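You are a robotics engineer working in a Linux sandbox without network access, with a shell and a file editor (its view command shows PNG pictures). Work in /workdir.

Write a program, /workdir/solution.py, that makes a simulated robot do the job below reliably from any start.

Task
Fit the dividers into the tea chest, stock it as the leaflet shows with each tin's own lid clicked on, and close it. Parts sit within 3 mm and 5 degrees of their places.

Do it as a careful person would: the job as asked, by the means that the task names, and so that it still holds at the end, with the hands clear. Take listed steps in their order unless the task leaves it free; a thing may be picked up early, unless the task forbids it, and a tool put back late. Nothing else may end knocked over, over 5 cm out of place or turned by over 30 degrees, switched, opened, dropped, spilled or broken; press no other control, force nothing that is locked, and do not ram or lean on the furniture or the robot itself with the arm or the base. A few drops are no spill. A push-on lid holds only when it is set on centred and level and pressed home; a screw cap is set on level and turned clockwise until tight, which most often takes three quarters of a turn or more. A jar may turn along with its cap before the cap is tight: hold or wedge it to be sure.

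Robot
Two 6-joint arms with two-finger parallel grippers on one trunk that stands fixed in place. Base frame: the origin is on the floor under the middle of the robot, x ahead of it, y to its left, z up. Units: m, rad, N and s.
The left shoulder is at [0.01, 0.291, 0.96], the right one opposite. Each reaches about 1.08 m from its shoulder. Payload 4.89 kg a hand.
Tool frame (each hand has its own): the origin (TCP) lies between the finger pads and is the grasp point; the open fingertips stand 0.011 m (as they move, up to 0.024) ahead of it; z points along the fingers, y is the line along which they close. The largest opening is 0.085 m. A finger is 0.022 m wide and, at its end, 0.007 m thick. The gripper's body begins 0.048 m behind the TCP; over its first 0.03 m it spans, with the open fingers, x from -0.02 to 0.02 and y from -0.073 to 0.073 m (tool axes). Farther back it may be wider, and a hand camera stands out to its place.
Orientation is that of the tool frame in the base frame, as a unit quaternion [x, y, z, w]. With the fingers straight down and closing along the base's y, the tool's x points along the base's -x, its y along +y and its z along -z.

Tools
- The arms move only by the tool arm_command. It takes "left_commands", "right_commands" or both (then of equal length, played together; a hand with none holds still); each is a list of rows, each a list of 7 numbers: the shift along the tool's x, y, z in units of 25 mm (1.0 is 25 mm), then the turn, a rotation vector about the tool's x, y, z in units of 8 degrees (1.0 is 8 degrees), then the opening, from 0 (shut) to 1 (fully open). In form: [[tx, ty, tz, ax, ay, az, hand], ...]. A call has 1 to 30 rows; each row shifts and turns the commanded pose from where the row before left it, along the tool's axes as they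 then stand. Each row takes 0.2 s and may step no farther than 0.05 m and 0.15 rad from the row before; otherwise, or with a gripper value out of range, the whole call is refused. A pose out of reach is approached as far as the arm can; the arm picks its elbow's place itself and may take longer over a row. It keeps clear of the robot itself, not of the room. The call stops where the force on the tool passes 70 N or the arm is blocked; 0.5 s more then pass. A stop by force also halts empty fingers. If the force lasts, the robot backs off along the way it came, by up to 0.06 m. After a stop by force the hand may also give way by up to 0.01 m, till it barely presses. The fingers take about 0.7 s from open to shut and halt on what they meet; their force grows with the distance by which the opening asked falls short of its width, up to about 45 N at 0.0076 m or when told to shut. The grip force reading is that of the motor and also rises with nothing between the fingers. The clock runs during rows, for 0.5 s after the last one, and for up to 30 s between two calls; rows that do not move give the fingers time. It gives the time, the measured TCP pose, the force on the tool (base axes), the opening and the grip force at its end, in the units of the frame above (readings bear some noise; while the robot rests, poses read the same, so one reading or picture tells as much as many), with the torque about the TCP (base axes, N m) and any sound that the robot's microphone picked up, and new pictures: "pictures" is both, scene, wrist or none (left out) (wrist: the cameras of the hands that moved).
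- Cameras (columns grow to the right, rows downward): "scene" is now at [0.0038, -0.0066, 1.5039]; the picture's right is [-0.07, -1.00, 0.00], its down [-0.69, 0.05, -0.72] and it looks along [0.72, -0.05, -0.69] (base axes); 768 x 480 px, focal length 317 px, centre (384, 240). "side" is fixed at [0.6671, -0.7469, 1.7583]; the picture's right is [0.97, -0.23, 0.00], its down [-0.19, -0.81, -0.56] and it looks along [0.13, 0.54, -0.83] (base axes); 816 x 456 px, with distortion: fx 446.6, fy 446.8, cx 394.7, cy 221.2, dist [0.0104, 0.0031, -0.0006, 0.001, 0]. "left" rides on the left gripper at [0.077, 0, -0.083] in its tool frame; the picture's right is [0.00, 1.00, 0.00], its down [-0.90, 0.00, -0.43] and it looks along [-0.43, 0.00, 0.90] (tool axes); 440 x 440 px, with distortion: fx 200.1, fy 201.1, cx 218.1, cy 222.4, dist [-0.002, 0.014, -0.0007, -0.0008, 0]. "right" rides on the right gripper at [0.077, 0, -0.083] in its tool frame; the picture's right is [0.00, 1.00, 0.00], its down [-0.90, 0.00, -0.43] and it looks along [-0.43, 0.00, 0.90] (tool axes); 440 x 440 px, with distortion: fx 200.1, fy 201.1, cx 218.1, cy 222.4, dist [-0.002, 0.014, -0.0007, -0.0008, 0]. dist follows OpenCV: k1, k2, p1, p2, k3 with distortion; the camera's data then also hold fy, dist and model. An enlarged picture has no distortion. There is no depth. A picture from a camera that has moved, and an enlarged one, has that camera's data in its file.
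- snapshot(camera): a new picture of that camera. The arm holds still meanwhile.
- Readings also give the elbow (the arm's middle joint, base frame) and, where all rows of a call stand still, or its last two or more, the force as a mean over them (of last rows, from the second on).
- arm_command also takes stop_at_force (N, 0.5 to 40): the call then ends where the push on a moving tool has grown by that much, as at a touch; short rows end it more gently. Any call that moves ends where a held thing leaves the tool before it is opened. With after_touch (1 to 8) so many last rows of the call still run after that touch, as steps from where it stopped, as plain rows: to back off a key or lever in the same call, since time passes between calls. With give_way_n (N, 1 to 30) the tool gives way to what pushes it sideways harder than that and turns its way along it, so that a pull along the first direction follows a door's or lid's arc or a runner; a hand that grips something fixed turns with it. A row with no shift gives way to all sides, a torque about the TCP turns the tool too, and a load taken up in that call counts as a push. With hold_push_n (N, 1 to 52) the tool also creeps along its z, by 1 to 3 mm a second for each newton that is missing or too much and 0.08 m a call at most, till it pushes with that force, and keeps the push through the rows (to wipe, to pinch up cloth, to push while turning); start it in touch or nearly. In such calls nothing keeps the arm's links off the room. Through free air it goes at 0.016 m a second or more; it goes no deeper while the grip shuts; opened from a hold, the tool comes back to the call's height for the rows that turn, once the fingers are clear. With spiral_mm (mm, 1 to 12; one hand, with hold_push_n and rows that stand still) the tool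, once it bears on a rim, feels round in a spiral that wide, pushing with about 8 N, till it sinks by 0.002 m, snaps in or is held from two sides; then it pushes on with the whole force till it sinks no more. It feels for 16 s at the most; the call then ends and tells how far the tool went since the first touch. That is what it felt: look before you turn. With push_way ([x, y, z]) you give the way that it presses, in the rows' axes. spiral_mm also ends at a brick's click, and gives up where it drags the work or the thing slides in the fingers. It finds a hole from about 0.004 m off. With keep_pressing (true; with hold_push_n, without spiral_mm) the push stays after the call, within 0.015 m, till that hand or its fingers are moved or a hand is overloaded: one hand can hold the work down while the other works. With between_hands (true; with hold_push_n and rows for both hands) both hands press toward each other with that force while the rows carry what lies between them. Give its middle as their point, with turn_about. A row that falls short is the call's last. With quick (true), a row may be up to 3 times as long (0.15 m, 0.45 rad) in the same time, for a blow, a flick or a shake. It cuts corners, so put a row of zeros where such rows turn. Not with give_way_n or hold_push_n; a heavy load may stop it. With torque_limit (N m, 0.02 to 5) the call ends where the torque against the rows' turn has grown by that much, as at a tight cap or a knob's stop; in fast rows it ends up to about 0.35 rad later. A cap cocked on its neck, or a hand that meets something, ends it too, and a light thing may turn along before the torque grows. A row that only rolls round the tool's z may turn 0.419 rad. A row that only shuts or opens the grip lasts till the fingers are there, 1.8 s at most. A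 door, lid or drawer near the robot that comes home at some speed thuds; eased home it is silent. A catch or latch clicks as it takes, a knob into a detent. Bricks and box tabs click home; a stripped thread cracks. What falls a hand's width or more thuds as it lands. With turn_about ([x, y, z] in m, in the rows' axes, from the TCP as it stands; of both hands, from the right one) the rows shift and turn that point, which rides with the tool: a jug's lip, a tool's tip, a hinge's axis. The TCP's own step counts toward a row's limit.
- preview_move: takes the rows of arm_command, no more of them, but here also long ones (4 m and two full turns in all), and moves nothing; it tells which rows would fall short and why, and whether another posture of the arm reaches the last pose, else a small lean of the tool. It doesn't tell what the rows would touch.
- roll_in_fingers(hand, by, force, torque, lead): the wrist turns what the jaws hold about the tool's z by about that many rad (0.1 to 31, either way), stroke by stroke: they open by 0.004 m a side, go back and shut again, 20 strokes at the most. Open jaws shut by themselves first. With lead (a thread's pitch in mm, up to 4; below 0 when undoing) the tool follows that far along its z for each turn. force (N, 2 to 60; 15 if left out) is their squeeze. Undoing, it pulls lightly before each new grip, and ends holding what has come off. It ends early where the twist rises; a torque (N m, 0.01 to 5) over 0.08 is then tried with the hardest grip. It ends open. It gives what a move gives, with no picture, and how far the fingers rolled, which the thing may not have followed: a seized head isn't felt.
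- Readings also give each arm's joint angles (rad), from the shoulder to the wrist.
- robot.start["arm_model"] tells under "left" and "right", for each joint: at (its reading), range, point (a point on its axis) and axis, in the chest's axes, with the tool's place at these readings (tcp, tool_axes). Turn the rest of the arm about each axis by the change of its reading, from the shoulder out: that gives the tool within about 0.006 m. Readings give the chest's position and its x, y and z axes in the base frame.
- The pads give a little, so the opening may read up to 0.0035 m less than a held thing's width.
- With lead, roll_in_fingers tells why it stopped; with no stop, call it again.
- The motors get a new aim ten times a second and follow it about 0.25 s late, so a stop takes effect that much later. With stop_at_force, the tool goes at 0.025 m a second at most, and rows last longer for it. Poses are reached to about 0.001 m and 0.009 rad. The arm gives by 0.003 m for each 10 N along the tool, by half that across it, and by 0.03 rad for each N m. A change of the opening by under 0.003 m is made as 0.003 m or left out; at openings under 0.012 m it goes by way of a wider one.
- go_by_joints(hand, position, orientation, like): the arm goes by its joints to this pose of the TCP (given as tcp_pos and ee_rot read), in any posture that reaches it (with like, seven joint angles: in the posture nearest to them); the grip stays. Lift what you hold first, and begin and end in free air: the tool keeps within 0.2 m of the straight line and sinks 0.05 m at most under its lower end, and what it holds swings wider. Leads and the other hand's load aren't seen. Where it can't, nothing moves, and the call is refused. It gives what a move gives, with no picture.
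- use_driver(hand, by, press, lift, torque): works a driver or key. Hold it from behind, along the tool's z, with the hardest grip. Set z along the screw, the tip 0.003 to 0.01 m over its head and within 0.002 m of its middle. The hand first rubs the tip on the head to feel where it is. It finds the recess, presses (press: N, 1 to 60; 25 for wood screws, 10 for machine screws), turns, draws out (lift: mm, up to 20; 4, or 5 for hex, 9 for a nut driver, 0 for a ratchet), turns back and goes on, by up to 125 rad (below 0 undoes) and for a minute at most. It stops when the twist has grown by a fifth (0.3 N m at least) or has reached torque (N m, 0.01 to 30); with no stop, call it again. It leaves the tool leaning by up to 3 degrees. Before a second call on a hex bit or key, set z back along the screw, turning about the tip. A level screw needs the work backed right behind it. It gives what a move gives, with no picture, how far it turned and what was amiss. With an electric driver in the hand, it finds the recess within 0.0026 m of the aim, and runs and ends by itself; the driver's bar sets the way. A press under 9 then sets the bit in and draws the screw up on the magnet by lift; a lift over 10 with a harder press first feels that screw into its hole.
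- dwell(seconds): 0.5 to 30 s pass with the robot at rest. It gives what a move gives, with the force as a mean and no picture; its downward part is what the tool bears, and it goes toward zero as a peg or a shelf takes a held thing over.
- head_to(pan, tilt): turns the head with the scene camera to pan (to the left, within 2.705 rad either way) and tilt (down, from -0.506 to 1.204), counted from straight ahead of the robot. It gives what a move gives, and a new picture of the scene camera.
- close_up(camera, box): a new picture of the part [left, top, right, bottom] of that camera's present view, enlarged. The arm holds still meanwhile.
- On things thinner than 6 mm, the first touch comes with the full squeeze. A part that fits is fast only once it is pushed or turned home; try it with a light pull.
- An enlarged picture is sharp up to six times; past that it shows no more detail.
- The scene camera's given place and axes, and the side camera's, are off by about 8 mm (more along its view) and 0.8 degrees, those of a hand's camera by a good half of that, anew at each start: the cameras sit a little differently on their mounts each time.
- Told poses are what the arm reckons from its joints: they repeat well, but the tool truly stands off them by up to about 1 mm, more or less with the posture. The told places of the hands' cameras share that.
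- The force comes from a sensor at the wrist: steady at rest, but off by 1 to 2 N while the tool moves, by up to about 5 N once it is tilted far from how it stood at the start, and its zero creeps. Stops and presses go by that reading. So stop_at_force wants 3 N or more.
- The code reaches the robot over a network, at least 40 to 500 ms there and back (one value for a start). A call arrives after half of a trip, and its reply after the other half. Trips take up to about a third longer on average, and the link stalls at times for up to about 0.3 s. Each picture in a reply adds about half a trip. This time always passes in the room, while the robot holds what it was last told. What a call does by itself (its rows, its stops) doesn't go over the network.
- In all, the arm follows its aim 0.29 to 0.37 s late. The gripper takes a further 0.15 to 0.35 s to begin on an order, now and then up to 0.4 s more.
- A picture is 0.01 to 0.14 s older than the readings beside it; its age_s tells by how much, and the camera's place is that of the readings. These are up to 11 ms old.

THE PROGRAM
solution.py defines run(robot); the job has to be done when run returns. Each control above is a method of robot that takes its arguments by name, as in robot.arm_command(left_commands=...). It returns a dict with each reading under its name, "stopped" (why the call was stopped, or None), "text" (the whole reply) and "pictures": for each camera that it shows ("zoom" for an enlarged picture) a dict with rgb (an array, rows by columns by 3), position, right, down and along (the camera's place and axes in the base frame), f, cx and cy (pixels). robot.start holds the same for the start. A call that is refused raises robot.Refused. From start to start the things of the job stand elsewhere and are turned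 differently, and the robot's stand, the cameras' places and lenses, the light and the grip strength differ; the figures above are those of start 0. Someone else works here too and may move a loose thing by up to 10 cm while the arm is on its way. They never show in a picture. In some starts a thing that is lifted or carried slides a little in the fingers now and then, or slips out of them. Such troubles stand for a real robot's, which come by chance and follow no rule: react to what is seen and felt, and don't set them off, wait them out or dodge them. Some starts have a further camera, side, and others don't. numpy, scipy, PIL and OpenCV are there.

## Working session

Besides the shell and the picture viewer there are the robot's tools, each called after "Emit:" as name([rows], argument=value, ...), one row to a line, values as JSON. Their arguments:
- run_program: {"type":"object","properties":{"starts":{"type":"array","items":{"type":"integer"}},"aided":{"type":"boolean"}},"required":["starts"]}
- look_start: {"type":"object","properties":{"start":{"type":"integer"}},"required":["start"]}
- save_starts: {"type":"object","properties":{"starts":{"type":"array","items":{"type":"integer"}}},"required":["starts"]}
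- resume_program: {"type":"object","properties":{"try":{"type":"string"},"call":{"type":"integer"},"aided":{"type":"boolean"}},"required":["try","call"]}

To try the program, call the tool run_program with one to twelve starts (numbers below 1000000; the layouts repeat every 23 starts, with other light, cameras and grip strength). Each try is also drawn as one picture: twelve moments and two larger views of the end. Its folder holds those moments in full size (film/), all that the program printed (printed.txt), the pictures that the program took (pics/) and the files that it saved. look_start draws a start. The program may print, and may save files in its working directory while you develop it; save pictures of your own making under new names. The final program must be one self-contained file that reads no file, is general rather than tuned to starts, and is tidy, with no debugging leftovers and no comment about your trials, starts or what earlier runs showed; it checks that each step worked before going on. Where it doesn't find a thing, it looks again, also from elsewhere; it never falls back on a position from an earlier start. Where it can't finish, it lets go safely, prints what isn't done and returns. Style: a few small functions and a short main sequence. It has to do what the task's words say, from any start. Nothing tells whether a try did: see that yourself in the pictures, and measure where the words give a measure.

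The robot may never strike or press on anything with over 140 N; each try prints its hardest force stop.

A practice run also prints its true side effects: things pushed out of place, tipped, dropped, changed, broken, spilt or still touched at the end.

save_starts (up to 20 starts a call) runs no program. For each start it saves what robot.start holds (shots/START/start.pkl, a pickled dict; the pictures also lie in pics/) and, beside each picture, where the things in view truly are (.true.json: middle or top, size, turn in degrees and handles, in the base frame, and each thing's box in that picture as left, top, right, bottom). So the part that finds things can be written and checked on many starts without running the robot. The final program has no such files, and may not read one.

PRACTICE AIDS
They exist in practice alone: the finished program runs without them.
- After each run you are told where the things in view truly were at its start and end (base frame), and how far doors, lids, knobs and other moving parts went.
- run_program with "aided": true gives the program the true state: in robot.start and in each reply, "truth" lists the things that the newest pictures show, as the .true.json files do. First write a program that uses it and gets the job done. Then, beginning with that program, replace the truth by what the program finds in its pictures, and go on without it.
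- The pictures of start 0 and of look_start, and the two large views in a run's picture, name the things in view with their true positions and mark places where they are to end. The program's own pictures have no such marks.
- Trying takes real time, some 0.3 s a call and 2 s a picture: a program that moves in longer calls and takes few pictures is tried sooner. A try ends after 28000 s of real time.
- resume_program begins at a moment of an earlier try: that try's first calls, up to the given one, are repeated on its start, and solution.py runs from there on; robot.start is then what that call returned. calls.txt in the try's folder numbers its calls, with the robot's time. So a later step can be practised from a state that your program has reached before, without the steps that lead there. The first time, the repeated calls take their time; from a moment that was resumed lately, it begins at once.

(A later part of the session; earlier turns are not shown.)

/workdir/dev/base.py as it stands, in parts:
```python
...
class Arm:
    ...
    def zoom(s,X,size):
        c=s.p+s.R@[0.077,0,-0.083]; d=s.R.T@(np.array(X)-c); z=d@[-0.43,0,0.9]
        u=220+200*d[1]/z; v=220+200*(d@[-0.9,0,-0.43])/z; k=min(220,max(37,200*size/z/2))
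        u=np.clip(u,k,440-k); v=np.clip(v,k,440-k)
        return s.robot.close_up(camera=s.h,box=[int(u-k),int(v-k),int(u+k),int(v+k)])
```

Emit:
run_program(starts=[183,197,161,162,163,164,165,166,167,168,169,170])

```text
start 183: the program ran to its end; ended at 1405 s after 572 calls; force stops 0; side effects: none; picture: runs/040_start183/film.png
truly, at the start (base frame, m): tea chest middle [0.819, 0.072, 0.777], turned -179.0 degrees; long divider middle [0.725, 0.339, 0.768], turned -102.0 degrees; short divider middle [0.626, 0.361, 0.768], turned -102.0 degrees; short divider middle [0.659, 0.354, 0.768], turned -102.0 degrees; short divider middle [0.692, 0.346, 0.768], turned -102.0 degrees; red tea tin middle [0.642, -0.004, 0.768], turned 70.0 degrees; green tea tin middle [0.932, -0.043, 0.768], turned 100.0 degrees; blue tea tin middle [0.722, -0.149, 0.768], turned 74.0 degrees; yellow tea tin middle [1.08, -0.239, 0.768], turned 1.0 degrees; teal tea bag carton middle [0.643, -0.115, 0.77], turned 26.0 degrees; white tea bag carton middle [0.813, -0.304, 0.77], turned -167.0 degrees; purple tea bag carton middle [0.618, -0.405, 0.77], turned 87.0 degrees; orange tea bag carton middle [0.652, -0.287, 0.77], turned 143.0 degrees; tea chest lid middle [0.914, 0.435, 0.757], turned 74.0 degrees; red tin lid middle [0.811, -0.204, 0.745], turned 81.0 degrees; green tin lid middle [0.818, 0.215, 0.745], turned -109.0 degrees
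truly, at the end (base frame, m): tea chest middle [0.821, 0.076, 0.777], turned -179.0 degrees; long divider middle [0.821, 0.075, 0.77], turned -179.0 degrees; short divider middle [0.764, 0.074, 0.77], turned -89.0 degrees; short divider middle [0.821, 0.075, 0.77], turned -89.0 degrees; short divider middle [0.879, 0.077, 0.77], turned -89.0 degrees; red tea tin middle [0.851, 0.048, 0.776], turned 18.0 degrees; green tea tin middle [0.736, 0.045, 0.776], turned -78.0 degrees; blue tea tin middle [0.909, 0.049, 0.776], turned 33.0 degrees; yellow tea tin middle [0.794, 0.047, 0.776], turned -70.0 degrees; teal tea bag carton middle [0.791, 0.105, 0.778], turned 92.0 degrees; white tea bag carton middle [0.907, 0.106, 0.778], turned -179.0 degrees; purple tea bag carton middle [0.734, 0.103, 0.778], turned 91.0 degrees; orange tea bag carton middle [0.85, 0.105, 0.778], turned 91.0 degrees; tea chest lid middle [0.821, 0.076, 0.826], turned 1.0 degrees; red tin lid middle [0.851, 0.048, 0.802], turned 162.0 degrees; green tin lid middle [0.736, 0.045, 0.802], turned -118.0 degrees

start 197: the program ran to its end; ended at 1414 s after 584 calls; force stops 0; side effects: none; picture: runs/040_start197/film.png
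truly, at the start (base frame, m): tea chest middle [0.801, 0.043, 0.777], turned -93.0 degrees; long divider middle [0.758, 0.38, 0.768], turned -94.0 degrees; short divider middle [0.656, 0.387, 0.768], turned -94.0 degrees; short divider middle [0.69, 0.384, 0.768], turned -94.0 degrees; short divider middle [0.724, 0.382, 0.768], turned -94.0 degrees; red tea tin middle [0.976, -0.168, 0.768], turned 57.0 degrees; green tea tin middle [0.733, -0.137, 0.768], turned -129.0 degrees; blue tea tin middle [0.635, -0.137, 0.768], turned -20.0 degrees; yellow tea tin middle [0.872, -0.234, 0.768], turned 61.0 degrees; teal tea bag carton middle [0.659, 0.159, 0.77], turned -62.0 degrees; white tea bag carton middle [0.663, -0.048, 0.77], turned 162.0 degrees; purple tea bag carton middle [0.962, -0.273, 0.77], turned -59.0 degrees; orange tea bag carton middle [0.655, -0.304, 0.77], turned -82.0 degrees; tea chest lid middle [0.894, 0.331, 0.757], turned -90.0 degrees; red tin lid middle [0.989, -0.457, 0.745], turned -33.0 degrees; green tin lid middle [0.873, -0.151, 0.745], turned -128.0 degrees
truly, at the end (base frame, m): tea chest middle [0.802, 0.043, 0.777], turned -93.0 degrees; long divider middle [0.802, 0.043, 0.77], turned -93.0 degrees; short divider middle [0.799, -0.015, 0.77], turned 177.0 degrees; short divider middle [0.803, 0.043, 0.77], turned 177.0 degrees; short divider middle [0.805, 0.101, 0.77], turned 178.0 degrees; red tea tin middle [0.832, 0.069, 0.776], turned 108.0 degrees; green tea tin middle [0.827, -0.044, 0.776], turned 179.0 degrees; blue tea tin middle [0.835, 0.127, 0.776], turned 19.0 degrees; yellow tea tin middle [0.83, 0.013, 0.776], turned 24.0 degrees; teal tea bag carton middle [0.772, 0.016, 0.778], turned -93.0 degrees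; white tea bag carton middle [0.776, 0.131, 0.778], turned 177.0 degrees; purple tea bag carton middle [0.769, -0.043, 0.778], turned -93.0 degrees; orange tea bag carton middle [0.774, 0.073, 0.778], turned -93.0 degrees; tea chest lid middle [0.802, 0.043, 0.826], turned -93.0 degrees; red tin lid middle [0.832, 0.069, 0.802], turned 13.0 degrees; green tin lid middle [0.827, -0.044, 0.802], turned -151.0 degrees

start 161: the program ran to its end; ended at 1323 s after 585 calls; force stops 0; side effects: none; picture: runs/040_start161/film.png
truly, at the start (base frame, m): tea chest middle [0.788, 0.068, 0.777], turned -10.0 degrees; long divider middle [0.78, 0.322, 0.768], turned -101.0 degrees; short divider middle [0.68, 0.342, 0.768], turned -101.0 degrees; short divider middle [0.714, 0.335, 0.768], turned -101.0 degrees; short divider middle [0.747, 0.328, 0.768], turned -101.0 degrees; red tea tin middle [0.986, 0.107, 0.768], turned 157.0 degrees; green tea tin middle [0.806, -0.31, 0.768], turned -64.0 degrees; blue tea tin middle [0.953, -0.534, 0.768], turned -168.0 degrees; yellow tea tin middle [0.706, -0.376, 0.768], turned -111.0 degrees; teal tea bag carton middle [0.795, -0.094, 0.77], turned 114.0 degrees; white tea bag carton middle [0.705, -0.206, 0.77], turned -81.0 degrees; purple tea bag carton middle [1.021, -0.332, 0.77], turned -22.0 degrees; orange tea bag carton middle [0.798, -0.53, 0.77], turned -147.0 degrees; tea chest lid middle [1.067, 0.325, 0.757], turned 134.0 degrees; red tin lid middle [1.104, -0.459, 0.745], turned -172.0 degrees; green tin lid middle [0.914, -0.094, 0.745], turned 131.0 degrees
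truly, at the end (base frame, m): tea chest middle [0.79, 0.071, 0.777], turned -10.0 degrees; long divider middle [0.79, 0.071, 0.77], turned 170.0 degrees; short divider middle [0.848, 0.061, 0.77], turned -100.0 degrees; short divider middle [0.791, 0.071, 0.77], turned -100.0 degrees; short divider middle [0.733, 0.081, 0.77], turned -100.0 degrees; red tea tin middle [0.768, 0.105, 0.776], turned 104.0 degrees; green tea tin middle [0.881, 0.084, 0.776], turned 50.0 degrees; blue tea tin middle [0.71, 0.114, 0.776], turned -19.0 degrees; yellow tea tin middle [0.824, 0.094, 0.776], turned -61.0 degrees; teal tea bag carton middle [0.813, 0.038, 0.778], turned 169.0 degrees; white tea bag carton middle [0.7, 0.058, 0.778], turned -101.0 degrees; purple tea bag carton middle [0.87, 0.028, 0.778], turned -11.0 degrees; orange tea bag carton middle [0.757, 0.049, 0.778], turned -101.0 degrees; tea chest lid middle [0.789, 0.071, 0.826], turned 170.0 degrees; red tin lid middle [0.768, 0.105, 0.802], turned -125.0 degrees; green tin lid middle [0.881, 0.084, 0.802], turned 153.0 degrees

start 162: the program ran to its end; ended at 1512 s after 623 calls; force stops 0; side effects: none; picture: runs/040_start162/film.png
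truly, at the start (base frame, m): tea chest middle [0.873, 0.135, 0.777], turned 78.0 degrees; long divider middle [0.75, 0.461, 0.768], turned -99.0 degrees; short divider middle [0.65, 0.478, 0.768], turned -99.0 degrees; short divider middle [0.683, 0.472, 0.768], turned -99.0 degrees; short divider middle [0.717, 0.467, 0.768], turned -99.0 degrees; red tea tin middle [0.714, 0.256, 0.768], turned -137.0 degrees; green tea tin middle [1.022, -0.104, 0.768], turned 112.0 degrees; blue tea tin middle [0.618, -0.144, 0.768], turned -84.0 degrees; yellow tea tin middle [0.744, -0.162, 0.768], turned 151.0 degrees; teal tea bag carton middle [0.707, -0.068, 0.77], turned -54.0 degrees; white tea bag carton middle [0.634, 0.122, 0.77], turned -61.0 degrees; purple tea bag carton middle [0.727, 0.02, 0.77], turned 109.0 degrees; orange tea bag carton middle [1.036, -0.227, 0.77], turned -73.0 degrees; tea chest lid middle [0.895, 0.439, 0.757], turned -88.0 degrees; red tin lid middle [0.778, -0.261, 0.745], turned 141.0 degrees; green tin lid middle [0.733, 0.177, 0.745], turned 93.0 degrees
truly, at the end (base frame, m): tea chest middle [0.876, 0.134, 0.777], turned 77.0 degrees; long divider middle [0.876, 0.134, 0.77], turned -103.0 degrees; short divider middle [0.889, 0.191, 0.77], turned 167.0 degrees; short divider middle [0.877, 0.135, 0.77], turned 167.0 degrees; short divider middle [0.864, 0.078, 0.77], turned 167.0 degrees; red tea tin middle [0.843, 0.112, 0.776], turned -122.0 degrees; green tea tin middle [0.867, 0.225, 0.776], turned 155.0 degrees; blue tea tin middle [0.83, 0.056, 0.776], turned -48.0 degrees; yellow tea tin middle [0.855, 0.169, 0.776], turned 27.0 degrees; teal tea bag carton middle [0.911, 0.157, 0.778], turned -105.0 degrees; white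 tea bag carton middle [0.886, 0.044, 0.778], turned -105.0 degrees; purple tea bag carton middle [0.925, 0.213, 0.778], turned 74.0 degrees; orange tea bag carton middle [0.899, 0.1, 0.778], turned -104.0 degrees; tea chest lid middle [0.877, 0.135, 0.826], turned -103.0 degrees; red tin lid middle [0.843, 0.112, 0.802], turned 150.0 degrees; green tin lid middle [0.867, 0.225, 0.802], turned 41.0 degrees

start 163: the program ran to its end; ended at 1559 s after 618 calls; force stops 0; side effects: none; picture: runs/040_start163/film.png
truly, at the start (base frame, m): tea chest middle [0.736, 0.057, 0.777], turned 138.0 degrees; long divider middle [0.724, 0.38, 0.768], turned -90.0 degrees; short divider middle [0.622, 0.38, 0.768], turned -90.0 degrees; short divider middle [0.656, 0.38, 0.768], turned -90.0 degrees; short divider middle [0.69, 0.38, 0.768], turned -90.0 degrees; red tea tin middle [0.792, -0.286, 0.768], turned 88.0 degrees; green tea tin middle [0.968, -0.044, 0.768], turned -124.0 degrees; blue tea tin middle [0.868, -0.388, 0.768], turned 11.0 degrees; yellow tea tin middle [0.907, -0.149, 0.768], turned 168.0 degrees; teal tea bag carton middle [0.701, -0.311, 0.77], turned -61.0 degrees; white tea bag carton middle [0.645, -0.21, 0.77], turned -155.0 degrees; purple tea bag carton middle [0.769, -0.15, 0.77], turned -54.0 degrees; orange tea bag carton middle [0.71, -0.447, 0.77], turned -173.0 degrees; tea chest lid middle [0.874, 0.447, 0.757], turned -73.0 degrees; red tin lid middle [0.829, -0.474, 0.745], turned 58.0 degrees; green tin lid middle [0.96, 0.121, 0.745], turned -13.0 degrees
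truly, at the end (base frame, m): tea chest middle [0.735, 0.053, 0.777], turned 138.0 degrees; long divider middle [0.736, 0.053, 0.77], turned -42.0 degrees; short divider middle [0.692, 0.092, 0.77], turned -131.0 degrees; short divider middle [0.736, 0.053, 0.77], turned -132.0 degrees; short divider middle [0.779, 0.015, 0.77], turned -131.0 degrees; red tea tin middle [0.739, 0.013, 0.776], turned 117.0 degrees; green tea tin middle [0.652, 0.09, 0.776], turned 106.0 degrees; blue tea tin middle [0.781, -0.025, 0.776], turned -76.0 degrees; yellow tea tin middle [0.696, 0.051, 0.776], turned -113.0 degrees; teal tea bag carton middle [0.733, 0.094, 0.778], turned -43.0 degrees; white tea bag carton middle [0.821, 0.017, 0.778], turned -132.0 degrees; purple tea bag carton middle [0.69, 0.134, 0.778], turned -41.0 degrees; orange tea bag carton middle [0.777, 0.056, 0.778], turned -131.0 degrees; tea chest lid middle [0.735, 0.053, 0.826], turned -42.0 degrees; red tin lid middle [0.739, 0.013, 0.802], turned 137.0 degrees; green tin lid middle [0.652, 0.09, 0.802], turned -4.0 degrees

start 164: the program ran to its end; ended at 1454 s after 649 calls; force stops 0; side effects: none; picture: runs/040_start164/film.png
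truly, at the start (base frame, m): tea chest middle [0.741, 0.222, 0.777], turned 82.0 degrees; long divider middle [0.775, 0.537, 0.768], turned -90.0 degrees; short divider middle [0.673, 0.538, 0.768], turned -90.0 degrees; short divider middle [0.707, 0.537, 0.768], turned -90.0 degrees; short divider middle [0.741, 0.537, 0.768], turned -90.0 degrees; red tea tin middle [0.678, -0.019, 0.768], turned 33.0 degrees; green tea tin middle [0.9, -0.154, 0.768], turned -1.0 degrees; blue tea tin middle [0.659, -0.3, 0.768], turned 145.0 degrees; yellow tea tin middle [0.797, -0.213, 0.768], turned 102.0 degrees; teal tea bag carton middle [0.85, 0.027, 0.77], turned 169.0 degrees; white tea bag carton middle [0.609, -0.119, 0.77], turned 100.0 degrees; purple tea bag carton middle [0.819, -0.339, 0.77], turned 55.0 degrees; orange tea bag carton middle [0.767, -0.087, 0.77], turned 82.0 degrees; tea chest lid middle [0.983, 0.546, 0.757], turned 17.0 degrees; red tin lid middle [0.992, -0.265, 0.745], turned 76.0 degrees; green tin lid middle [0.891, 0.241, 0.745], turned 17.0 degrees
truly, at the end (base frame, m): tea chest middle [0.744, 0.222, 0.777], turned 82.0 degrees; long divider middle [0.744, 0.221, 0.77], turned -98.0 degrees; short divider middle [0.752, 0.279, 0.77], turned 172.0 degrees; short divider middle [0.743, 0.221, 0.77], turned -8.0 degrees; short divider middle [0.735, 0.164, 0.77], turned 171.0 degrees; red tea tin middle [0.712, 0.197, 0.776], turned 53.0 degrees; green tea tin middle [0.728, 0.311, 0.776], turned 161.0 degrees; blue tea tin middle [0.704, 0.14, 0.776], turned 175.0 degrees; yellow tea tin middle [0.72, 0.254, 0.776], turned 123.0 degrees; teal tea bag carton middle [0.777, 0.246, 0.778], turned 171.0 degrees; white tea bag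 carton middle [0.76, 0.131, 0.778], turned 80.0 degrees; purple tea bag carton middle [0.785, 0.303, 0.778], turned 81.0 degrees; orange tea bag carton middle [0.768, 0.189, 0.778], turned 82.0 degrees; tea chest lid middle [0.744, 0.222, 0.826], turned 82.0 degrees; red tin lid middle [0.712, 0.197, 0.802], turned 95.0 degrees; green tin lid middle [0.728, 0.311, 0.802], turned -37.0 degrees

start 165: the program ran to its end; ended at 1371 s after 586 calls; force stops 0; side effects: none; picture: runs/040_start165/film.png
truly, at the start (base frame, m): tea chest middle [0.854, 0.027, 0.777], turned -98.0 degrees; long divider middle [0.795, 0.342, 0.768], turned -91.0 degrees; short divider middle [0.693, 0.344, 0.768], turned -91.0 degrees; short divider middle [0.727, 0.344, 0.768], turned -91.0 degrees; short divider middle [0.761, 0.343, 0.768], turned -91.0 degrees; red tea tin middle [0.636, -0.367, 0.768], turned 73.0 degrees; green tea tin middle [0.806, -0.372, 0.768], turned 163.0 degrees; blue tea tin middle [0.878, -0.466, 0.768], turned 4.0 degrees; yellow tea tin middle [0.708, -0.452, 0.768], turned 24.0 degrees; teal tea bag carton middle [0.908, -0.186, 0.77], turned -67.0 degrees; white tea bag carton middle [1.025, -0.273, 0.77], turned -22.0 degrees; purple tea bag carton middle [0.72, -0.256, 0.77], turned -85.0 degrees; orange tea bag carton middle [0.731, -0.164, 0.77], turned 23.0 degrees; tea chest lid middle [0.959, 0.43, 0.757], turned 95.0 degrees; red tin lid middle [0.899, -0.268, 0.745], turned 114.0 degrees; green tin lid middle [0.688, 0.067, 0.745], turned 57.0 degrees
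truly, at the end (base frame, m): tea chest middle [0.854, 0.026, 0.777], turned -98.0 degrees; long divider middle [0.854, 0.026, 0.77], turned -98.0 degrees; short divider middle [0.846, -0.032, 0.77], turned -7.0 degrees; short divider middle [0.854, 0.025, 0.77], turned -8.0 degrees; short divider middle [0.862, 0.083, 0.77], turned 172.0 degrees; red tea tin middle [0.887, 0.05, 0.776], turned 86.0 degrees; green tea tin middle [0.87, -0.063, 0.776], turned 108.0 degrees; blue tea tin middle [0.895, 0.107, 0.776], turned 70.0 degrees; yellow tea tin middle [0.88, -0.007, 0.776], turned 30.0 degrees; teal tea bag carton middle [0.822, 0.001, 0.778], turned -99.0 degrees; white tea bag carton middle [0.836, 0.115, 0.778], turned -7.0 degrees; purple tea bag carton middle [0.814, -0.056, 0.778], turned -97.0 degrees; orange tea bag carton middle [0.829, 0.058, 0.778], turned -7.0 degrees; tea chest lid middle [0.854, 0.026, 0.826], turned 82.0 degrees; red tin lid middle [0.887, 0.05, 0.802], turned 99.0 degrees; green tin lid middle [0.87, -0.063, 0.802], turned 3.0 degrees

start 166: the program ran to its end; ended at 1173 s after 558 calls; force stops 0; side effects: none; picture: runs/040_start166/film.png
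truly, at the start (base frame, m): tea chest middle [0.803, 0.196, 0.777], turned -91.0 degrees; long divider middle [0.739, 0.469, 0.768], turned -101.0 degrees; short divider middle [0.638, 0.488, 0.768], turned -101.0 degrees; short divider middle [0.672, 0.482, 0.768], turned -101.0 degrees; short divider middle [0.705, 0.475, 0.768], turned -101.0 degrees; red tea tin middle [0.654, 0.293, 0.768], turned 131.0 degrees; green tea tin middle [0.786, 0.015, 0.768], turned -126.0 degrees; blue tea tin middle [0.77, -0.304, 0.768], turned -65.0 degrees; yellow tea tin middle [0.659, -0.287, 0.768], turned -106.0 degrees; teal tea bag carton middle [0.921, 0.091, 0.77], turned 25.0 degrees; white tea bag carton middle [0.717, -0.091, 0.77], turned 179.0 degrees; purple tea bag carton middle [0.955, -0.196, 0.77], turned 121.0 degrees; orange tea bag carton middle [0.627, -0.13, 0.77], turned 144.0 degrees; tea chest lid middle [0.909, 0.486, 0.757], turned -100.0 degrees; red tin lid middle [0.991, -0.287, 0.745], turned -143.0 degrees; green tin lid middle [0.93, -0.005, 0.745], turned -104.0 degrees
truly, at the end (base frame, m): tea chest middle [0.808, 0.196, 0.777], turned -91.0 degrees; long divider middle [0.807, 0.196, 0.77], turned -91.0 degrees; short divider middle [0.806, 0.139, 0.77], turned 179.0 degrees; short divider middle [0.808, 0.196, 0.77], turned 179.0 degrees; short divider middle [0.809, 0.255, 0.77], turned 179.0 degrees; red tea tin middle [0.838, 0.225, 0.776], turned 96.0 degrees; green tea tin middle [0.834, 0.11, 0.776], turned -177.0 degrees; blue tea tin middle [0.839, 0.282, 0.776], turned 22.0 degrees; yellow tea tin middle [0.835, 0.167, 0.776], turned -98.0 degrees; teal tea bag carton middle [0.777, 0.167, 0.778], turned 1.0 degrees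; white tea bag carton middle [0.78, 0.284, 0.778], turned -180.0 degrees; purple tea bag carton middle [0.776, 0.111, 0.778], turned 89.0 degrees; orange tea bag carton middle [0.78, 0.226, 0.778], turned 179.0 degrees; tea chest lid middle [0.808, 0.197, 0.826], turned -91.0 degrees; red tin lid middle [0.838, 0.225, 0.802], turned -65.0 degrees; green tin lid middle [0.834, 0.11, 0.802], turned -110.0 degrees

start 167: the program ran to its end; ended at 1420 s after 595 calls; force stops 0; side effects: none; picture: runs/040_start167/film.png
truly, at the start (base frame, m): tea chest middle [0.837, 0.113, 0.777], turned 148.0 degrees; long divider middle [0.793, 0.427, 0.768], turned -99.0 degrees; short divider middle [0.692, 0.443, 0.768], turned -99.0 degrees; short divider middle [0.726, 0.438, 0.768], turned -99.0 degrees; short divider middle [0.759, 0.432, 0.768], turned -99.0 degrees; red tea tin middle [0.627, -0.132, 0.768], turned -93.0 degrees; green tea tin middle [0.617, -0.25, 0.768], turned -133.0 degrees; blue tea tin middle [1.021, -0.185, 0.768], turned -31.0 degrees; yellow tea tin middle [0.75, -0.264, 0.768], turned 107.0 degrees; teal tea bag carton middle [1.036, -0.107, 0.77], turned -83.0 degrees; white tea bag carton middle [0.906, -0.303, 0.77], turned 35.0 degrees; purple tea bag carton middle [0.7, -0.064, 0.77], turned -8.0 degrees; orange tea bag carton middle [0.685, -0.41, 0.77], turned -117.0 degrees; tea chest lid middle [0.932, 0.448, 0.757], turned -76.0 degrees; red tin lid middle [0.945, -0.417, 0.745], turned -54.0 degrees; green tin lid middle [0.704, -0.158, 0.745], turned -68.0 degrees
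truly, at the end (base frame, m): tea chest middle [0.839, 0.113, 0.777], turned 147.0 degrees; long divider middle [0.838, 0.113, 0.77], turned 147.0 degrees; short divider middle [0.789, 0.144, 0.77], turned -123.0 degrees; short divider middle [0.839, 0.113, 0.77], turned -123.0 degrees; short divider middle [0.888, 0.082, 0.77], turned -123.0 degrees; red tea tin middle [0.848, 0.074, 0.776], turned -75.0 degrees; green tea tin middle [0.749, 0.135, 0.776], turned -124.0 degrees; blue tea tin middle [0.898, 0.042, 0.776], turned -16.0 degrees; yellow tea tin middle [0.799, 0.104, 0.776], turned -173.0 degrees; teal tea bag carton middle [0.83, 0.153, 0.778], turned -33.0 degrees; white tea bag carton middle [0.928, 0.089, 0.778], turned 56.0 degrees; purple tea bag carton middle [0.781, 0.185, 0.778], turned -32.0 degrees; orange tea bag carton middle [0.878, 0.121, 0.778], turned -33.0 degrees; tea chest lid middle [0.838, 0.114, 0.826], turned -33.0 degrees; red tin lid middle [0.848, 0.074, 0.802], turned 11.0 degrees; green tin lid middle [0.749, 0.135, 0.802], turned -114.0 degrees

start 168: the program ran to its end; ended at 1185 s after 526 calls; force stops 0; side effects: none; picture: runs/040_start168/film.png
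truly, at the start (base frame, m): tea chest middle [0.723, 0.16, 0.777], turned 10.0 degrees; long divider middle [0.73, 0.485, 0.768], turned -83.0 degrees; short divider middle [0.628, 0.473, 0.768], turned -83.0 degrees; short divider middle [0.662, 0.477, 0.768], turned -83.0 degrees; short divider middle [0.696, 0.481, 0.768], turned -83.0 degrees; red tea tin middle [0.951, -0.211, 0.768], turned 89.0 degrees; green tea tin middle [0.852, -0.042, 0.768], turned -128.0 degrees; blue tea tin middle [0.648, -0.227, 0.768], turned 149.0 degrees; yellow tea tin middle [0.795, -0.143, 0.768], turned -69.0 degrees; teal tea bag carton middle [0.726, 0.014, 0.77], turned 26.0 degrees; white tea bag carton middle [0.684, -0.069, 0.77], turned -60.0 degrees; purple tea bag carton middle [0.731, -0.303, 0.77], turned -8.0 degrees; orange tea bag carton middle [0.979, -0.093, 0.77], turned -35.0 degrees; tea chest lid middle [0.876, 0.444, 0.757], turned -91.0 degrees; red tin lid middle [0.964, -0.304, 0.745], turned 15.0 degrees; green tin lid middle [0.904, 0.253, 0.745], turned 80.0 degrees
truly, at the end (base frame, m): tea chest middle [0.726, 0.157, 0.777], turned 10.0 degrees; long divider middle [0.726, 0.157, 0.77], turned 10.0 degrees; short divider middle [0.783, 0.167, 0.77], turned -79.0 degrees; short divider middle [0.726, 0.157, 0.77], turned -80.0 degrees; short divider middle [0.668, 0.147, 0.77], turned -80.0 degrees; red tea tin middle [0.694, 0.181, 0.776], turned 33.0 degrees; green tea tin middle [0.807, 0.2, 0.776], turned -69.0 degrees; blue tea tin middle [0.636, 0.17, 0.776], turned 112.0 degrees; yellow tea tin middle [0.75, 0.19, 0.776], turned 4.0 degrees; teal tea bag carton middle [0.759, 0.132, 0.778], turned 100.0 degrees; white tea bag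 carton middle [0.646, 0.113, 0.778], turned -80.0 degrees; purple tea bag carton middle [0.816, 0.143, 0.778], turned 9.0 degrees; orange tea bag carton middle [0.701, 0.123, 0.778], turned 10.0 degrees; tea chest lid middle [0.726, 0.157, 0.826], turned -170.0 degrees; red tin lid middle [0.694, 0.181, 0.802], turned -40.0 degrees; green tin lid middle [0.807, 0.2, 0.802], turned 129.0 degrees

start 169: the program ran to its end; ended at 1249 s after 524 calls; force stops 0; side effects: none; picture: runs/040_start169/film.png
truly, at the start (base frame, m): tea chest middle [0.824, 0.111, 0.777], turned -93.0 degrees; long divider middle [0.723, 0.406, 0.768], turned -90.0 degrees; short divider middle [0.621, 0.405, 0.768], turned -90.0 degrees; short divider middle [0.655, 0.405, 0.768], turned -90.0 degrees; short divider middle [0.689, 0.406, 0.768], turned -90.0 degrees; red tea tin middle [0.955, -0.153, 0.768], turned -14.0 degrees; green tea tin middle [0.771, -0.382, 0.768], turned -112.0 degrees; blue tea tin middle [0.642, -0.163, 0.768], turned -112.0 degrees; yellow tea tin middle [0.674, -0.283, 0.768], turned -102.0 degrees; teal tea bag carton middle [0.684, 0.147, 0.77], turned 8.0 degrees; white tea bag carton middle [0.669, -0.405, 0.77], turned -133.0 degrees; purple tea bag carton middle [0.953, -0.243, 0.77], turned -13.0 degrees; orange tea bag carton middle [0.852, -0.157, 0.77], turned -67.0 degrees; tea chest lid middle [0.887, 0.431, 0.757], turned -178.0 degrees; red tin lid middle [0.768, -0.181, 0.745], turned 70.0 degrees; green tin lid middle [0.7, 0.004, 0.745], turned 73.0 degrees
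truly, at the end (base frame, m): tea chest middle [0.826, 0.111, 0.777], turned -93.0 degrees; long divider middle [0.826, 0.111, 0.77], turned -93.0 degrees; short divider middle [0.823, 0.053, 0.77], turned -3.0 degrees; short divider middle [0.826, 0.11, 0.77], turned -3.0 degrees; short divider middle [0.829, 0.168, 0.77], turned -3.0 degrees; red tea tin middle [0.856, 0.137, 0.776], turned 16.0 degrees; green tea tin middle [0.85, 0.023, 0.776], turned -154.0 degrees; blue tea tin middle [0.86, 0.195, 0.776], turned -71.0 degrees; yellow tea tin middle [0.853, 0.079, 0.776], turned -58.0 degrees; teal tea bag carton middle [0.796, 0.083, 0.778], turned -3.0 degrees; white tea bag carton middle [0.802, 0.199, 0.778], turned -92.0 degrees; purple tea bag carton middle [0.793, 0.025, 0.778], turned -3.0 degrees; orange tea bag carton middle [0.797, 0.141, 0.778], turned -93.0 degrees; tea chest lid middle [0.826, 0.111, 0.826], turned -93.0 degrees; red tin lid middle [0.856, 0.137, 0.802], turned -48.0 degrees; green tin lid middle [0.85, 0.023, 0.802], turned 21.0 degrees

start 170: the program ran to its end; ended at 1463 s after 607 calls; force stops 0; side effects: none; picture: runs/040_start170/film.png
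truly, at the start (base frame, m): tea chest middle [0.887, 0.079, 0.777], turned -91.0 degrees; long divider middle [0.785, 0.365, 0.768], turned -89.0 degrees; short divider middle [0.683, 0.363, 0.768], turned -89.0 degrees; short divider middle [0.717, 0.363, 0.768], turned -89.0 degrees; short divider middle [0.751, 0.364, 0.768], turned -89.0 degrees; red tea tin middle [0.842, -0.158, 0.768], turned 105.0 degrees; green tea tin middle [0.735, 0.074, 0.768], turned 132.0 degrees; blue tea tin middle [0.972, -0.398, 0.768], turned 56.0 degrees; yellow tea tin middle [0.767, -0.387, 0.768], turned -90.0 degrees; teal tea bag carton middle [0.676, -0.056, 0.77], turned 162.0 degrees; white tea bag carton middle [1.032, -0.129, 0.77], turned 156.0 degrees; purple tea bag carton middle [0.731, -0.245, 0.77], turned -88.0 degrees; orange tea bag carton middle [0.718, -0.474, 0.77], turned 132.0 degrees; tea chest lid middle [1.008, 0.424, 0.757], turned -176.0 degrees; red tin lid middle [0.937, -0.285, 0.745], turned 165.0 degrees; green tin lid middle [1.034, -0.237, 0.745], turned 45.0 degrees
truly, at the end (base frame, m): tea chest middle [0.885, 0.08, 0.777], turned -91.0 degrees; long divider middle [0.886, 0.08, 0.77], turned -91.0 degrees; short divider middle [0.885, 0.022, 0.77], turned -1.0 degrees; short divider middle [0.886, 0.08, 0.77], turned -1.0 degrees; short divider middle [0.887, 0.138, 0.77], turned -1.0 degrees; red tea tin middle [0.914, 0.107, 0.776], turned 149.0 degrees; green tea tin middle [0.912, -0.007, 0.776], turned 78.0 degrees; blue tea tin middle [0.917, 0.165, 0.776], turned 146.0 degrees; yellow tea tin middle [0.914, 0.049, 0.776], turned -67.0 degrees; teal tea bag carton middle [0.854, 0.051, 0.778], turned 179.0 degrees; white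 tea bag carton middle [0.857, 0.167, 0.778], turned 180.0 degrees; purple tea bag carton middle [0.854, -0.007, 0.778], turned -89.0 degrees; orange tea bag carton middle [0.856, 0.11, 0.778], turned 89.0 degrees; tea chest lid middle [0.886, 0.08, 0.826], turned 89.0 degrees; red tin lid middle [0.914, 0.107, 0.802], turned -180.0 degrees; green tin lid middle [0.912, -0.007, 0.802], turned 78.0 degrees
```

```bash
cd /workdir; for d in runs/040_*; do echo "$d: $(cat $d/printed.txt | head -3)"; done; cmp solution.py final_candidate_4.py && echo same
```

```text
runs/040_start161: 
runs/040_start162: 
runs/040_start163: 
runs/040_start164: 
runs/040_start165: 
runs/040_start166: 
runs/040_start167: 
runs/040_start168: 
runs/040_start169: 
runs/040_start170: 
runs/040_start183: 
runs/040_start197: 
same
```

```bash
cd /workdir; ls runs/040_start183 | head -20; ls dev | tr '\n' ' '; ls runs/040_start183/pics | tail -12
```

```text
calls.txt
film
film.png
pics
printed.txt
solution.py
base.py cal.pkl cal.py conf.py ed.py ev gather.py geo.py hook.py lg m.png m2.png mem.sh mont.py off.py offs.py side0.png side1.png stats.py t1.py t2.py t_cov2.py t_cover.py t_div.py t_end.py t_final.py t_flat.py t_flip.py t_grip.py t_insp.py t_lid.py t_outlook.py t_piv.py t_piv2.py t_piv3.py t_plan.py t_rack.py t_room.py t_seek.py t_seekcmp.py t_spot.py t_spot2.py t_survey.py t_survey2.py t_tab.py t_yaw.py truth.py vw.py 617_zoom.json
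617_zoom.png
618_zoom.json
618_zoom.png
620_zoom.json
620_zoom.png
621_zoom.json
621_zoom.png
623_zoom.json
623_zoom.png
624_zoom.json
624_zoom.png
```

View /workdir/runs/040_start183/film.png

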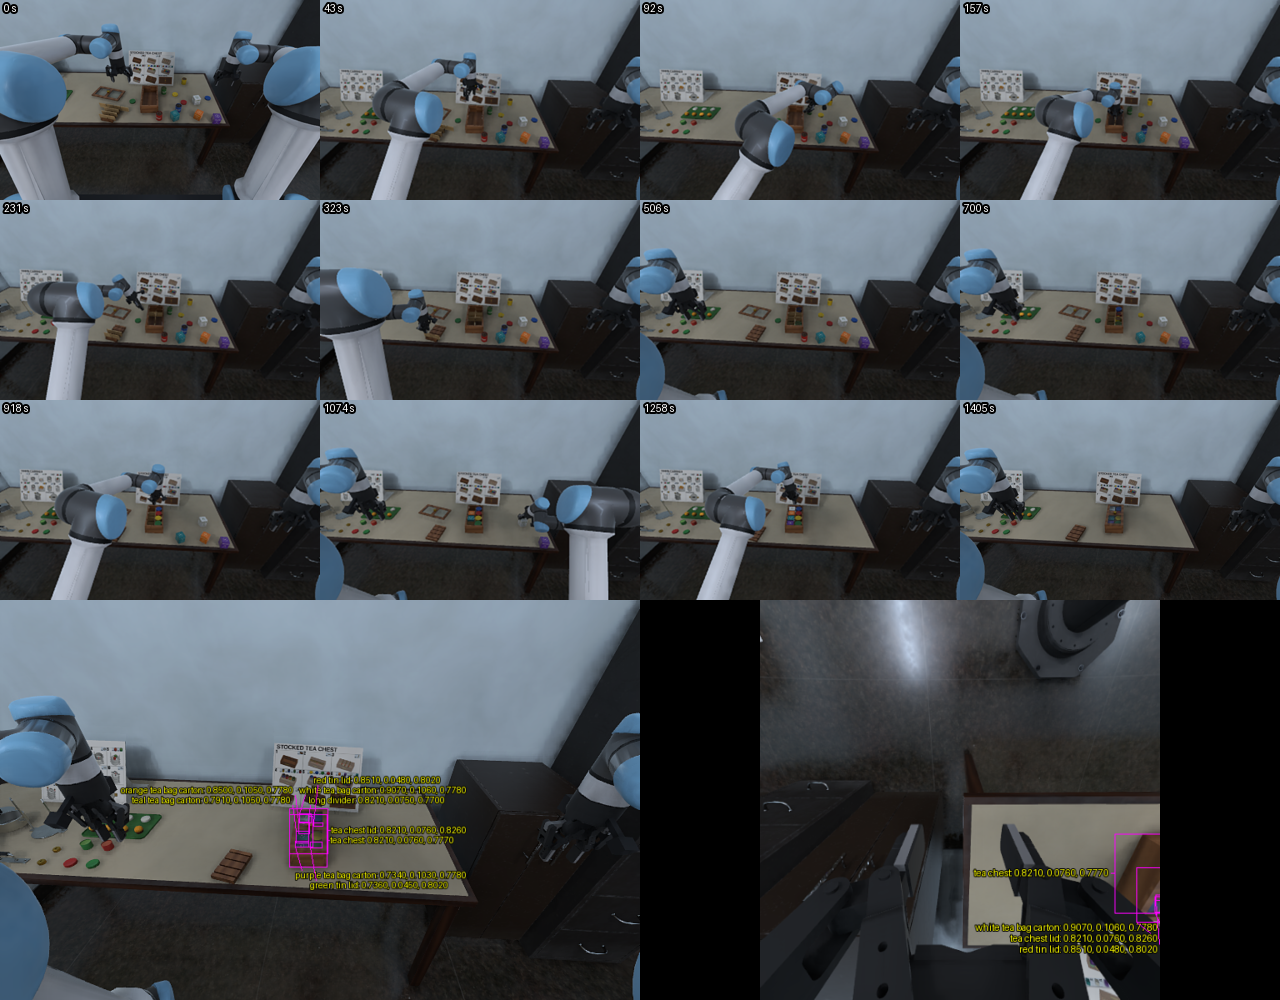

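```bash
cd /workdir; cat > /tmp/m.py <<'E'
import numpy as np
# chest; long; 3 short; tins r g b y; cartons teal white purple orange; cover; lids r g   (x y yaw)
D={183:"821 76 -179;821 75 -179;764 74 -89;821 75 -89;879 77 -89;851 48 0;736 45 0;909 49 0;794 47 0;791 105 92;907 106 -179;734 103 91;850 105 91;821 76 1",
197:"802 43 -93;802 43 -93;799 -15 177;803 43 177;805 101 178;832 69 0;827 -44 0;835 127 0;830 13 0;772 16 -93;776 131 177;769 -43 -93;774 73 -93;802 43 -93",
161:"790 71 -10;790 71 170;848 61 -100;791 71 -100;733 81 -100;768 105 0;881 84 0;710 114 0;824 94 0;813 38 169;700 58 -101;870 28 -11;757 49 -101;789 71 170",
162:"876 134 77;876 134 -103;889 191 167;877 135 167;864 78 167;843 112 0;867 225 0;830 56 0;855 169 0;911 157 -105;886 44 -105;925 213 74;899 100 -104;877 135 -103",
163:"735 53 138;736 53 -42;692 92 -131;736 53 -132;779 15 -131;739 13 0;652 90 0;781 -25 0;696 51 0;733 94 -43;821 17 -132;690 134 -41;777 56 -131;735 53 -42",
164:"744 222 82;744 221 -98;752 279 172;743 221 -8;735 164 171;712 197 0;728 311 0;704 140 0;720 254 0;777 246 171;760 131 80;785 303 81;768 189 82;744 222 82",
165:"854 26 -98;854 26 -98;846 -32 -7;854 25 -8;862 83 172;887 50 0;870 -63 0;895 107 0;880 -7 0;822 1 -99;836 115 -7;814 -56 -97;829 58 -7;854 26 82",
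166:"808 196 -91;807 196 -91;806 139 179;808 196 179;809 255 179;838 225 0;834 110 0;839 282 0;835 167 0;777 167 1;780 284 -180;776 111 89;780 226 179;808 197 -91",
167:"839 113 147;838 113 147;789 144 -123;839 113 -123;888 82 -123;848 74 0;749 135 0;898 42 0;799 104 0;830 153 -33;928 89 56;781 185 -32;878 121 -33;838 114 -33",
168:"726 157 10;726 157 10;783 167 -79;726 157 -80;668 147 -80;694 181 0;807 200 0;636 170 0;750 190 0;759 132 100;646 113 -80;816 143 9;701 123 10;726 157 -170",
169:"826 111 -93;826 111 -93;823 53 -3;826 110 -3;829 168 -3;856 137 0;850 23 0;860 195 0;853 79 0;796 83 -3;802 199 -92;793 25 -3;797 141 -93;826 111 -93",
170:"885 80 -91;886 80 -91;885 22 -1;886 80 -1;887 138 -1;914 107 0;912 -7 0;917 165 0;914 49 0;854 51 179;857 167 180;854 -7 -89;856 110 89;886 80 89"}
seats=np.array([(0,0),(58,0),(0,0),(-58,0),(-29,29),(87,29),(-87,29),(29,29),(29,-29),(-87,-29),(87,-29),(-29,-29),(0,0)])
for s,d in D.items():
    a=np.array([r.split() for r in d.split(';')],float); t=np.radians(a[0,2]); R=np.array([[np.cos(t),-np.sin(t)],[np.sin(t),np.cos(t)]])
    e=np.linalg.norm((a[1:,:2]-a[0,:2])@R-seats,axis=1); y=abs((a[1:,2]-a[0,2]+45)%90-45); y[4:8]=0
    print(s,'worst offset %.1f mm'%e.max(),'worst turn %.0f deg'%y.max())
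E
python3 /tmp/m.py; head -5 runs/040_start164/calls.txt | cut -c1-200; for d in runs/040_*; do echo -n "$d left-the-tool: $(grep -c 'left the tool' $d/calls.txt) snap: $(grep -c -i 'snap[^s]' $d/calls.txt) thud: $(grep -c -i thud $d/calls.txt)"; echo; done
python3 - <<'E'
import glob
from PIL import Image, ImageDraw, ImageOps
ds=sorted(glob.glob('/workdir/runs/040_*')); W=Image.new('RGB',(4*400,3*400))
for k,d in enumerate(ds):
    f=sorted(glob.glob(d+'/pics/*zoom.png'))[-1]
    im=ImageOps.autocontrast(Image.open(f).convert('RGB'),cutoff=0.3,preserve_tone=True); im.thumbnail((400,400)); ImageDraw.Draw(im).text((4,4),d[-3:],fill='yellow'); W.paste(im,(k%4*400,k//4*400))
W.save('/tmp/ends.png')
E
```

```text
183 worst offset 1.6 mm worst turn 1 deg
197 worst offset 1.6 mm worst turn 1 deg
161 worst offset 1.6 mm worst turn 1 deg
162 worst offset 1.8 mm worst turn 3 deg
163 worst offset 2.1 mm worst turn 1 deg
164 worst offset 1.4 mm worst turn 2 deg
165 worst offset 1.8 mm worst turn 1 deg
166 worst offset 2.1 mm worst turn 2 deg
167 worst offset 2.0 mm worst turn 1 deg
168 worst offset 1.7 mm worst turn 1 deg
169 worst offset 1.6 mm worst turn 1 deg
170 worst offset 2.1 mm worst turn 2 deg
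1 2.1 s arm_command
2 5.5 s arm_command
3 6.8 s head_to
4 7.0 s close_up
5 7.3 s close_up
runs/040_start161 left-the-tool: 0 snap: 0 thud: 0
runs/040_start162 left-the-tool: 0 snap: 0 thud: 0
runs/040_start163 left-the-tool: 0 snap: 0 thud: 0
runs/040_start164 left-the-tool: 0 snap: 0 thud: 0
runs/040_start165 left-the-tool: 0 snap: 0 thud: 0
runs/040_start166 left-the-tool: 0 snap: 0 thud: 0
runs/040_start167 left-the-tool: 0 snap: 0 thud: 0
runs/040_start168 left-the-tool: 0 snap: 0 thud: 0
runs/040_start169 left-the-tool: 0 snap: 0 thud: 0
runs/040_start170 left-the-tool: 0 snap: 0 thud: 0
runs/040_start183 left-the-tool: 0 snap: 0 thud: 0
runs/040_start197 left-the-tool: 0 snap: 0 thud: 0
```

View /tmp/ends.png

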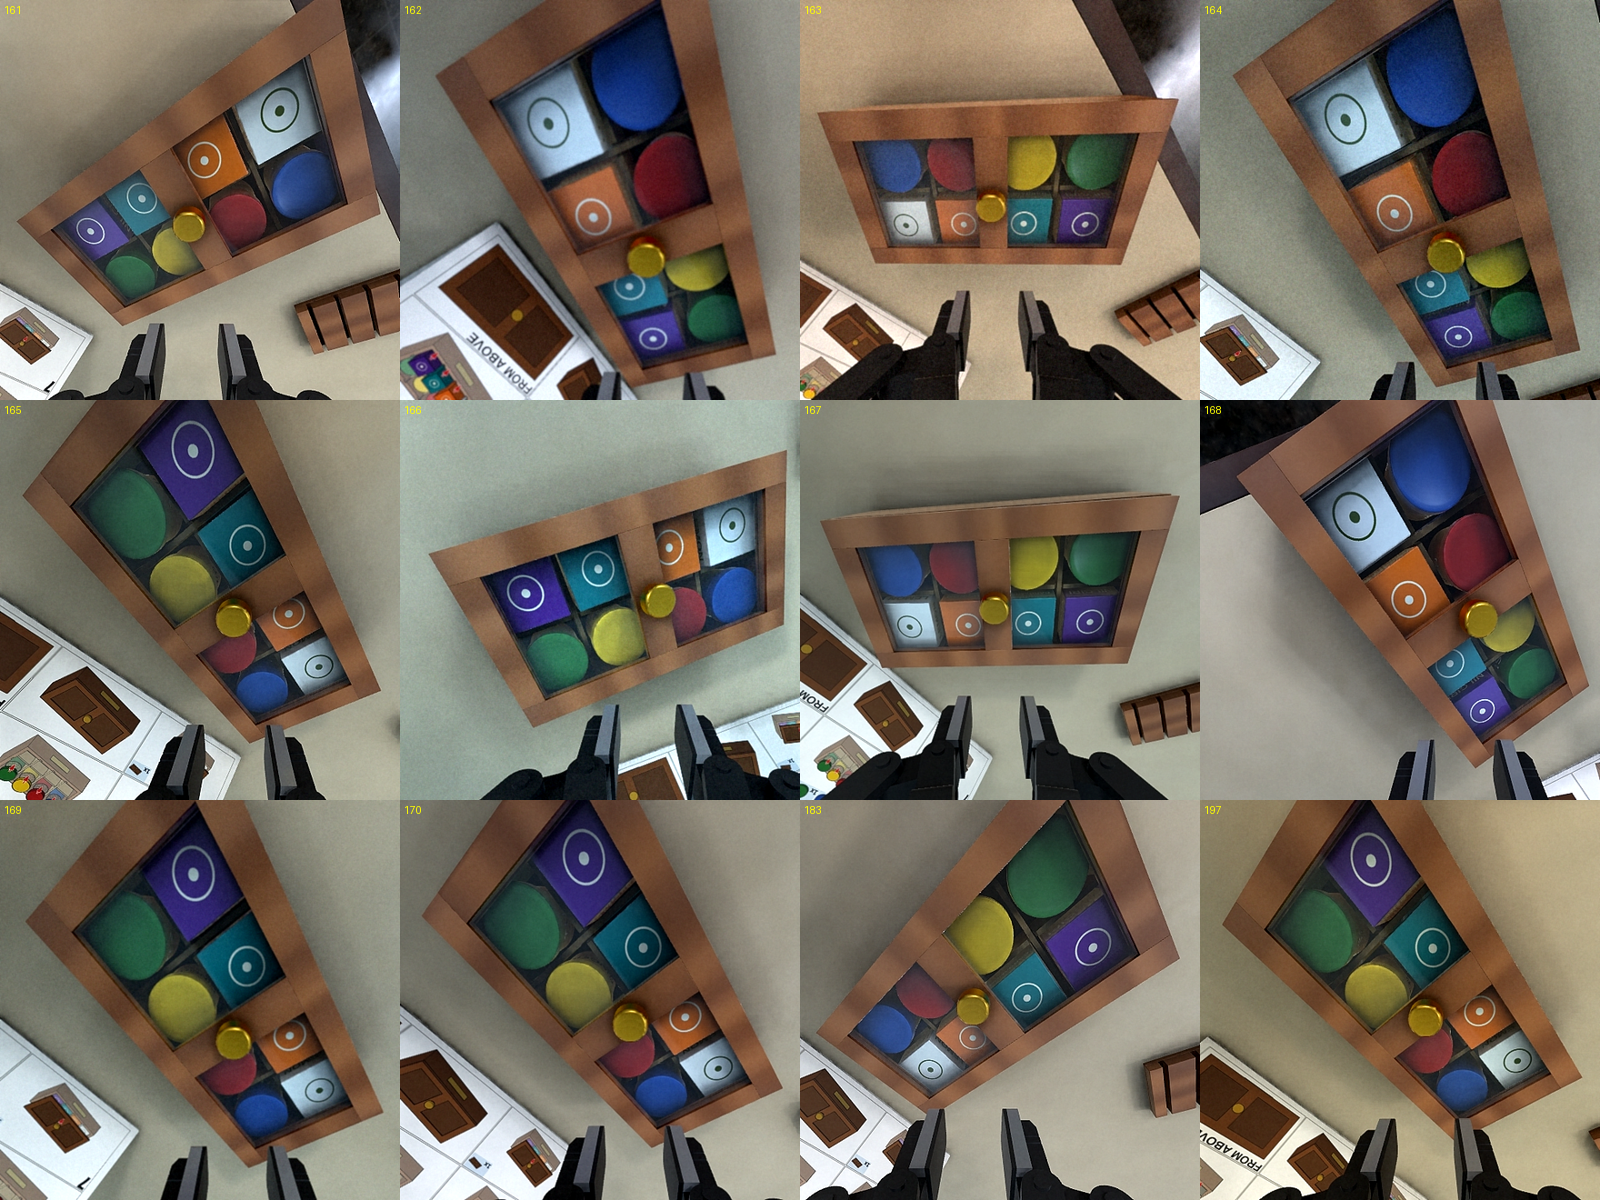

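```bash
cd /workdir; cmp solution.py runs/040_start170/solution.py && echo identical; grep -n "^import\|^from" solution.py; grep -n "[^_a-z.]open(\|pickle\|truth\|DRILL\|/workdir\|print(" solution.py
```

```text
identical
5:from dataclasses import dataclass, field
6:from functools import lru_cache
7:from itertools import chain
9:import cv2
10:import numpy as np
11:from scipy.ndimage import grey_dilation
12:from scipy.optimize import least_squares, linear_sum_assignment
13:from scipy.spatial.transform import Rotation
1878:        print(f'The {lid.name} was pressed home, but not heard to click.')
1911:            print(f'Stopped: {trouble}. Not in place: {", ".join(left) or "nothing"}.')
```

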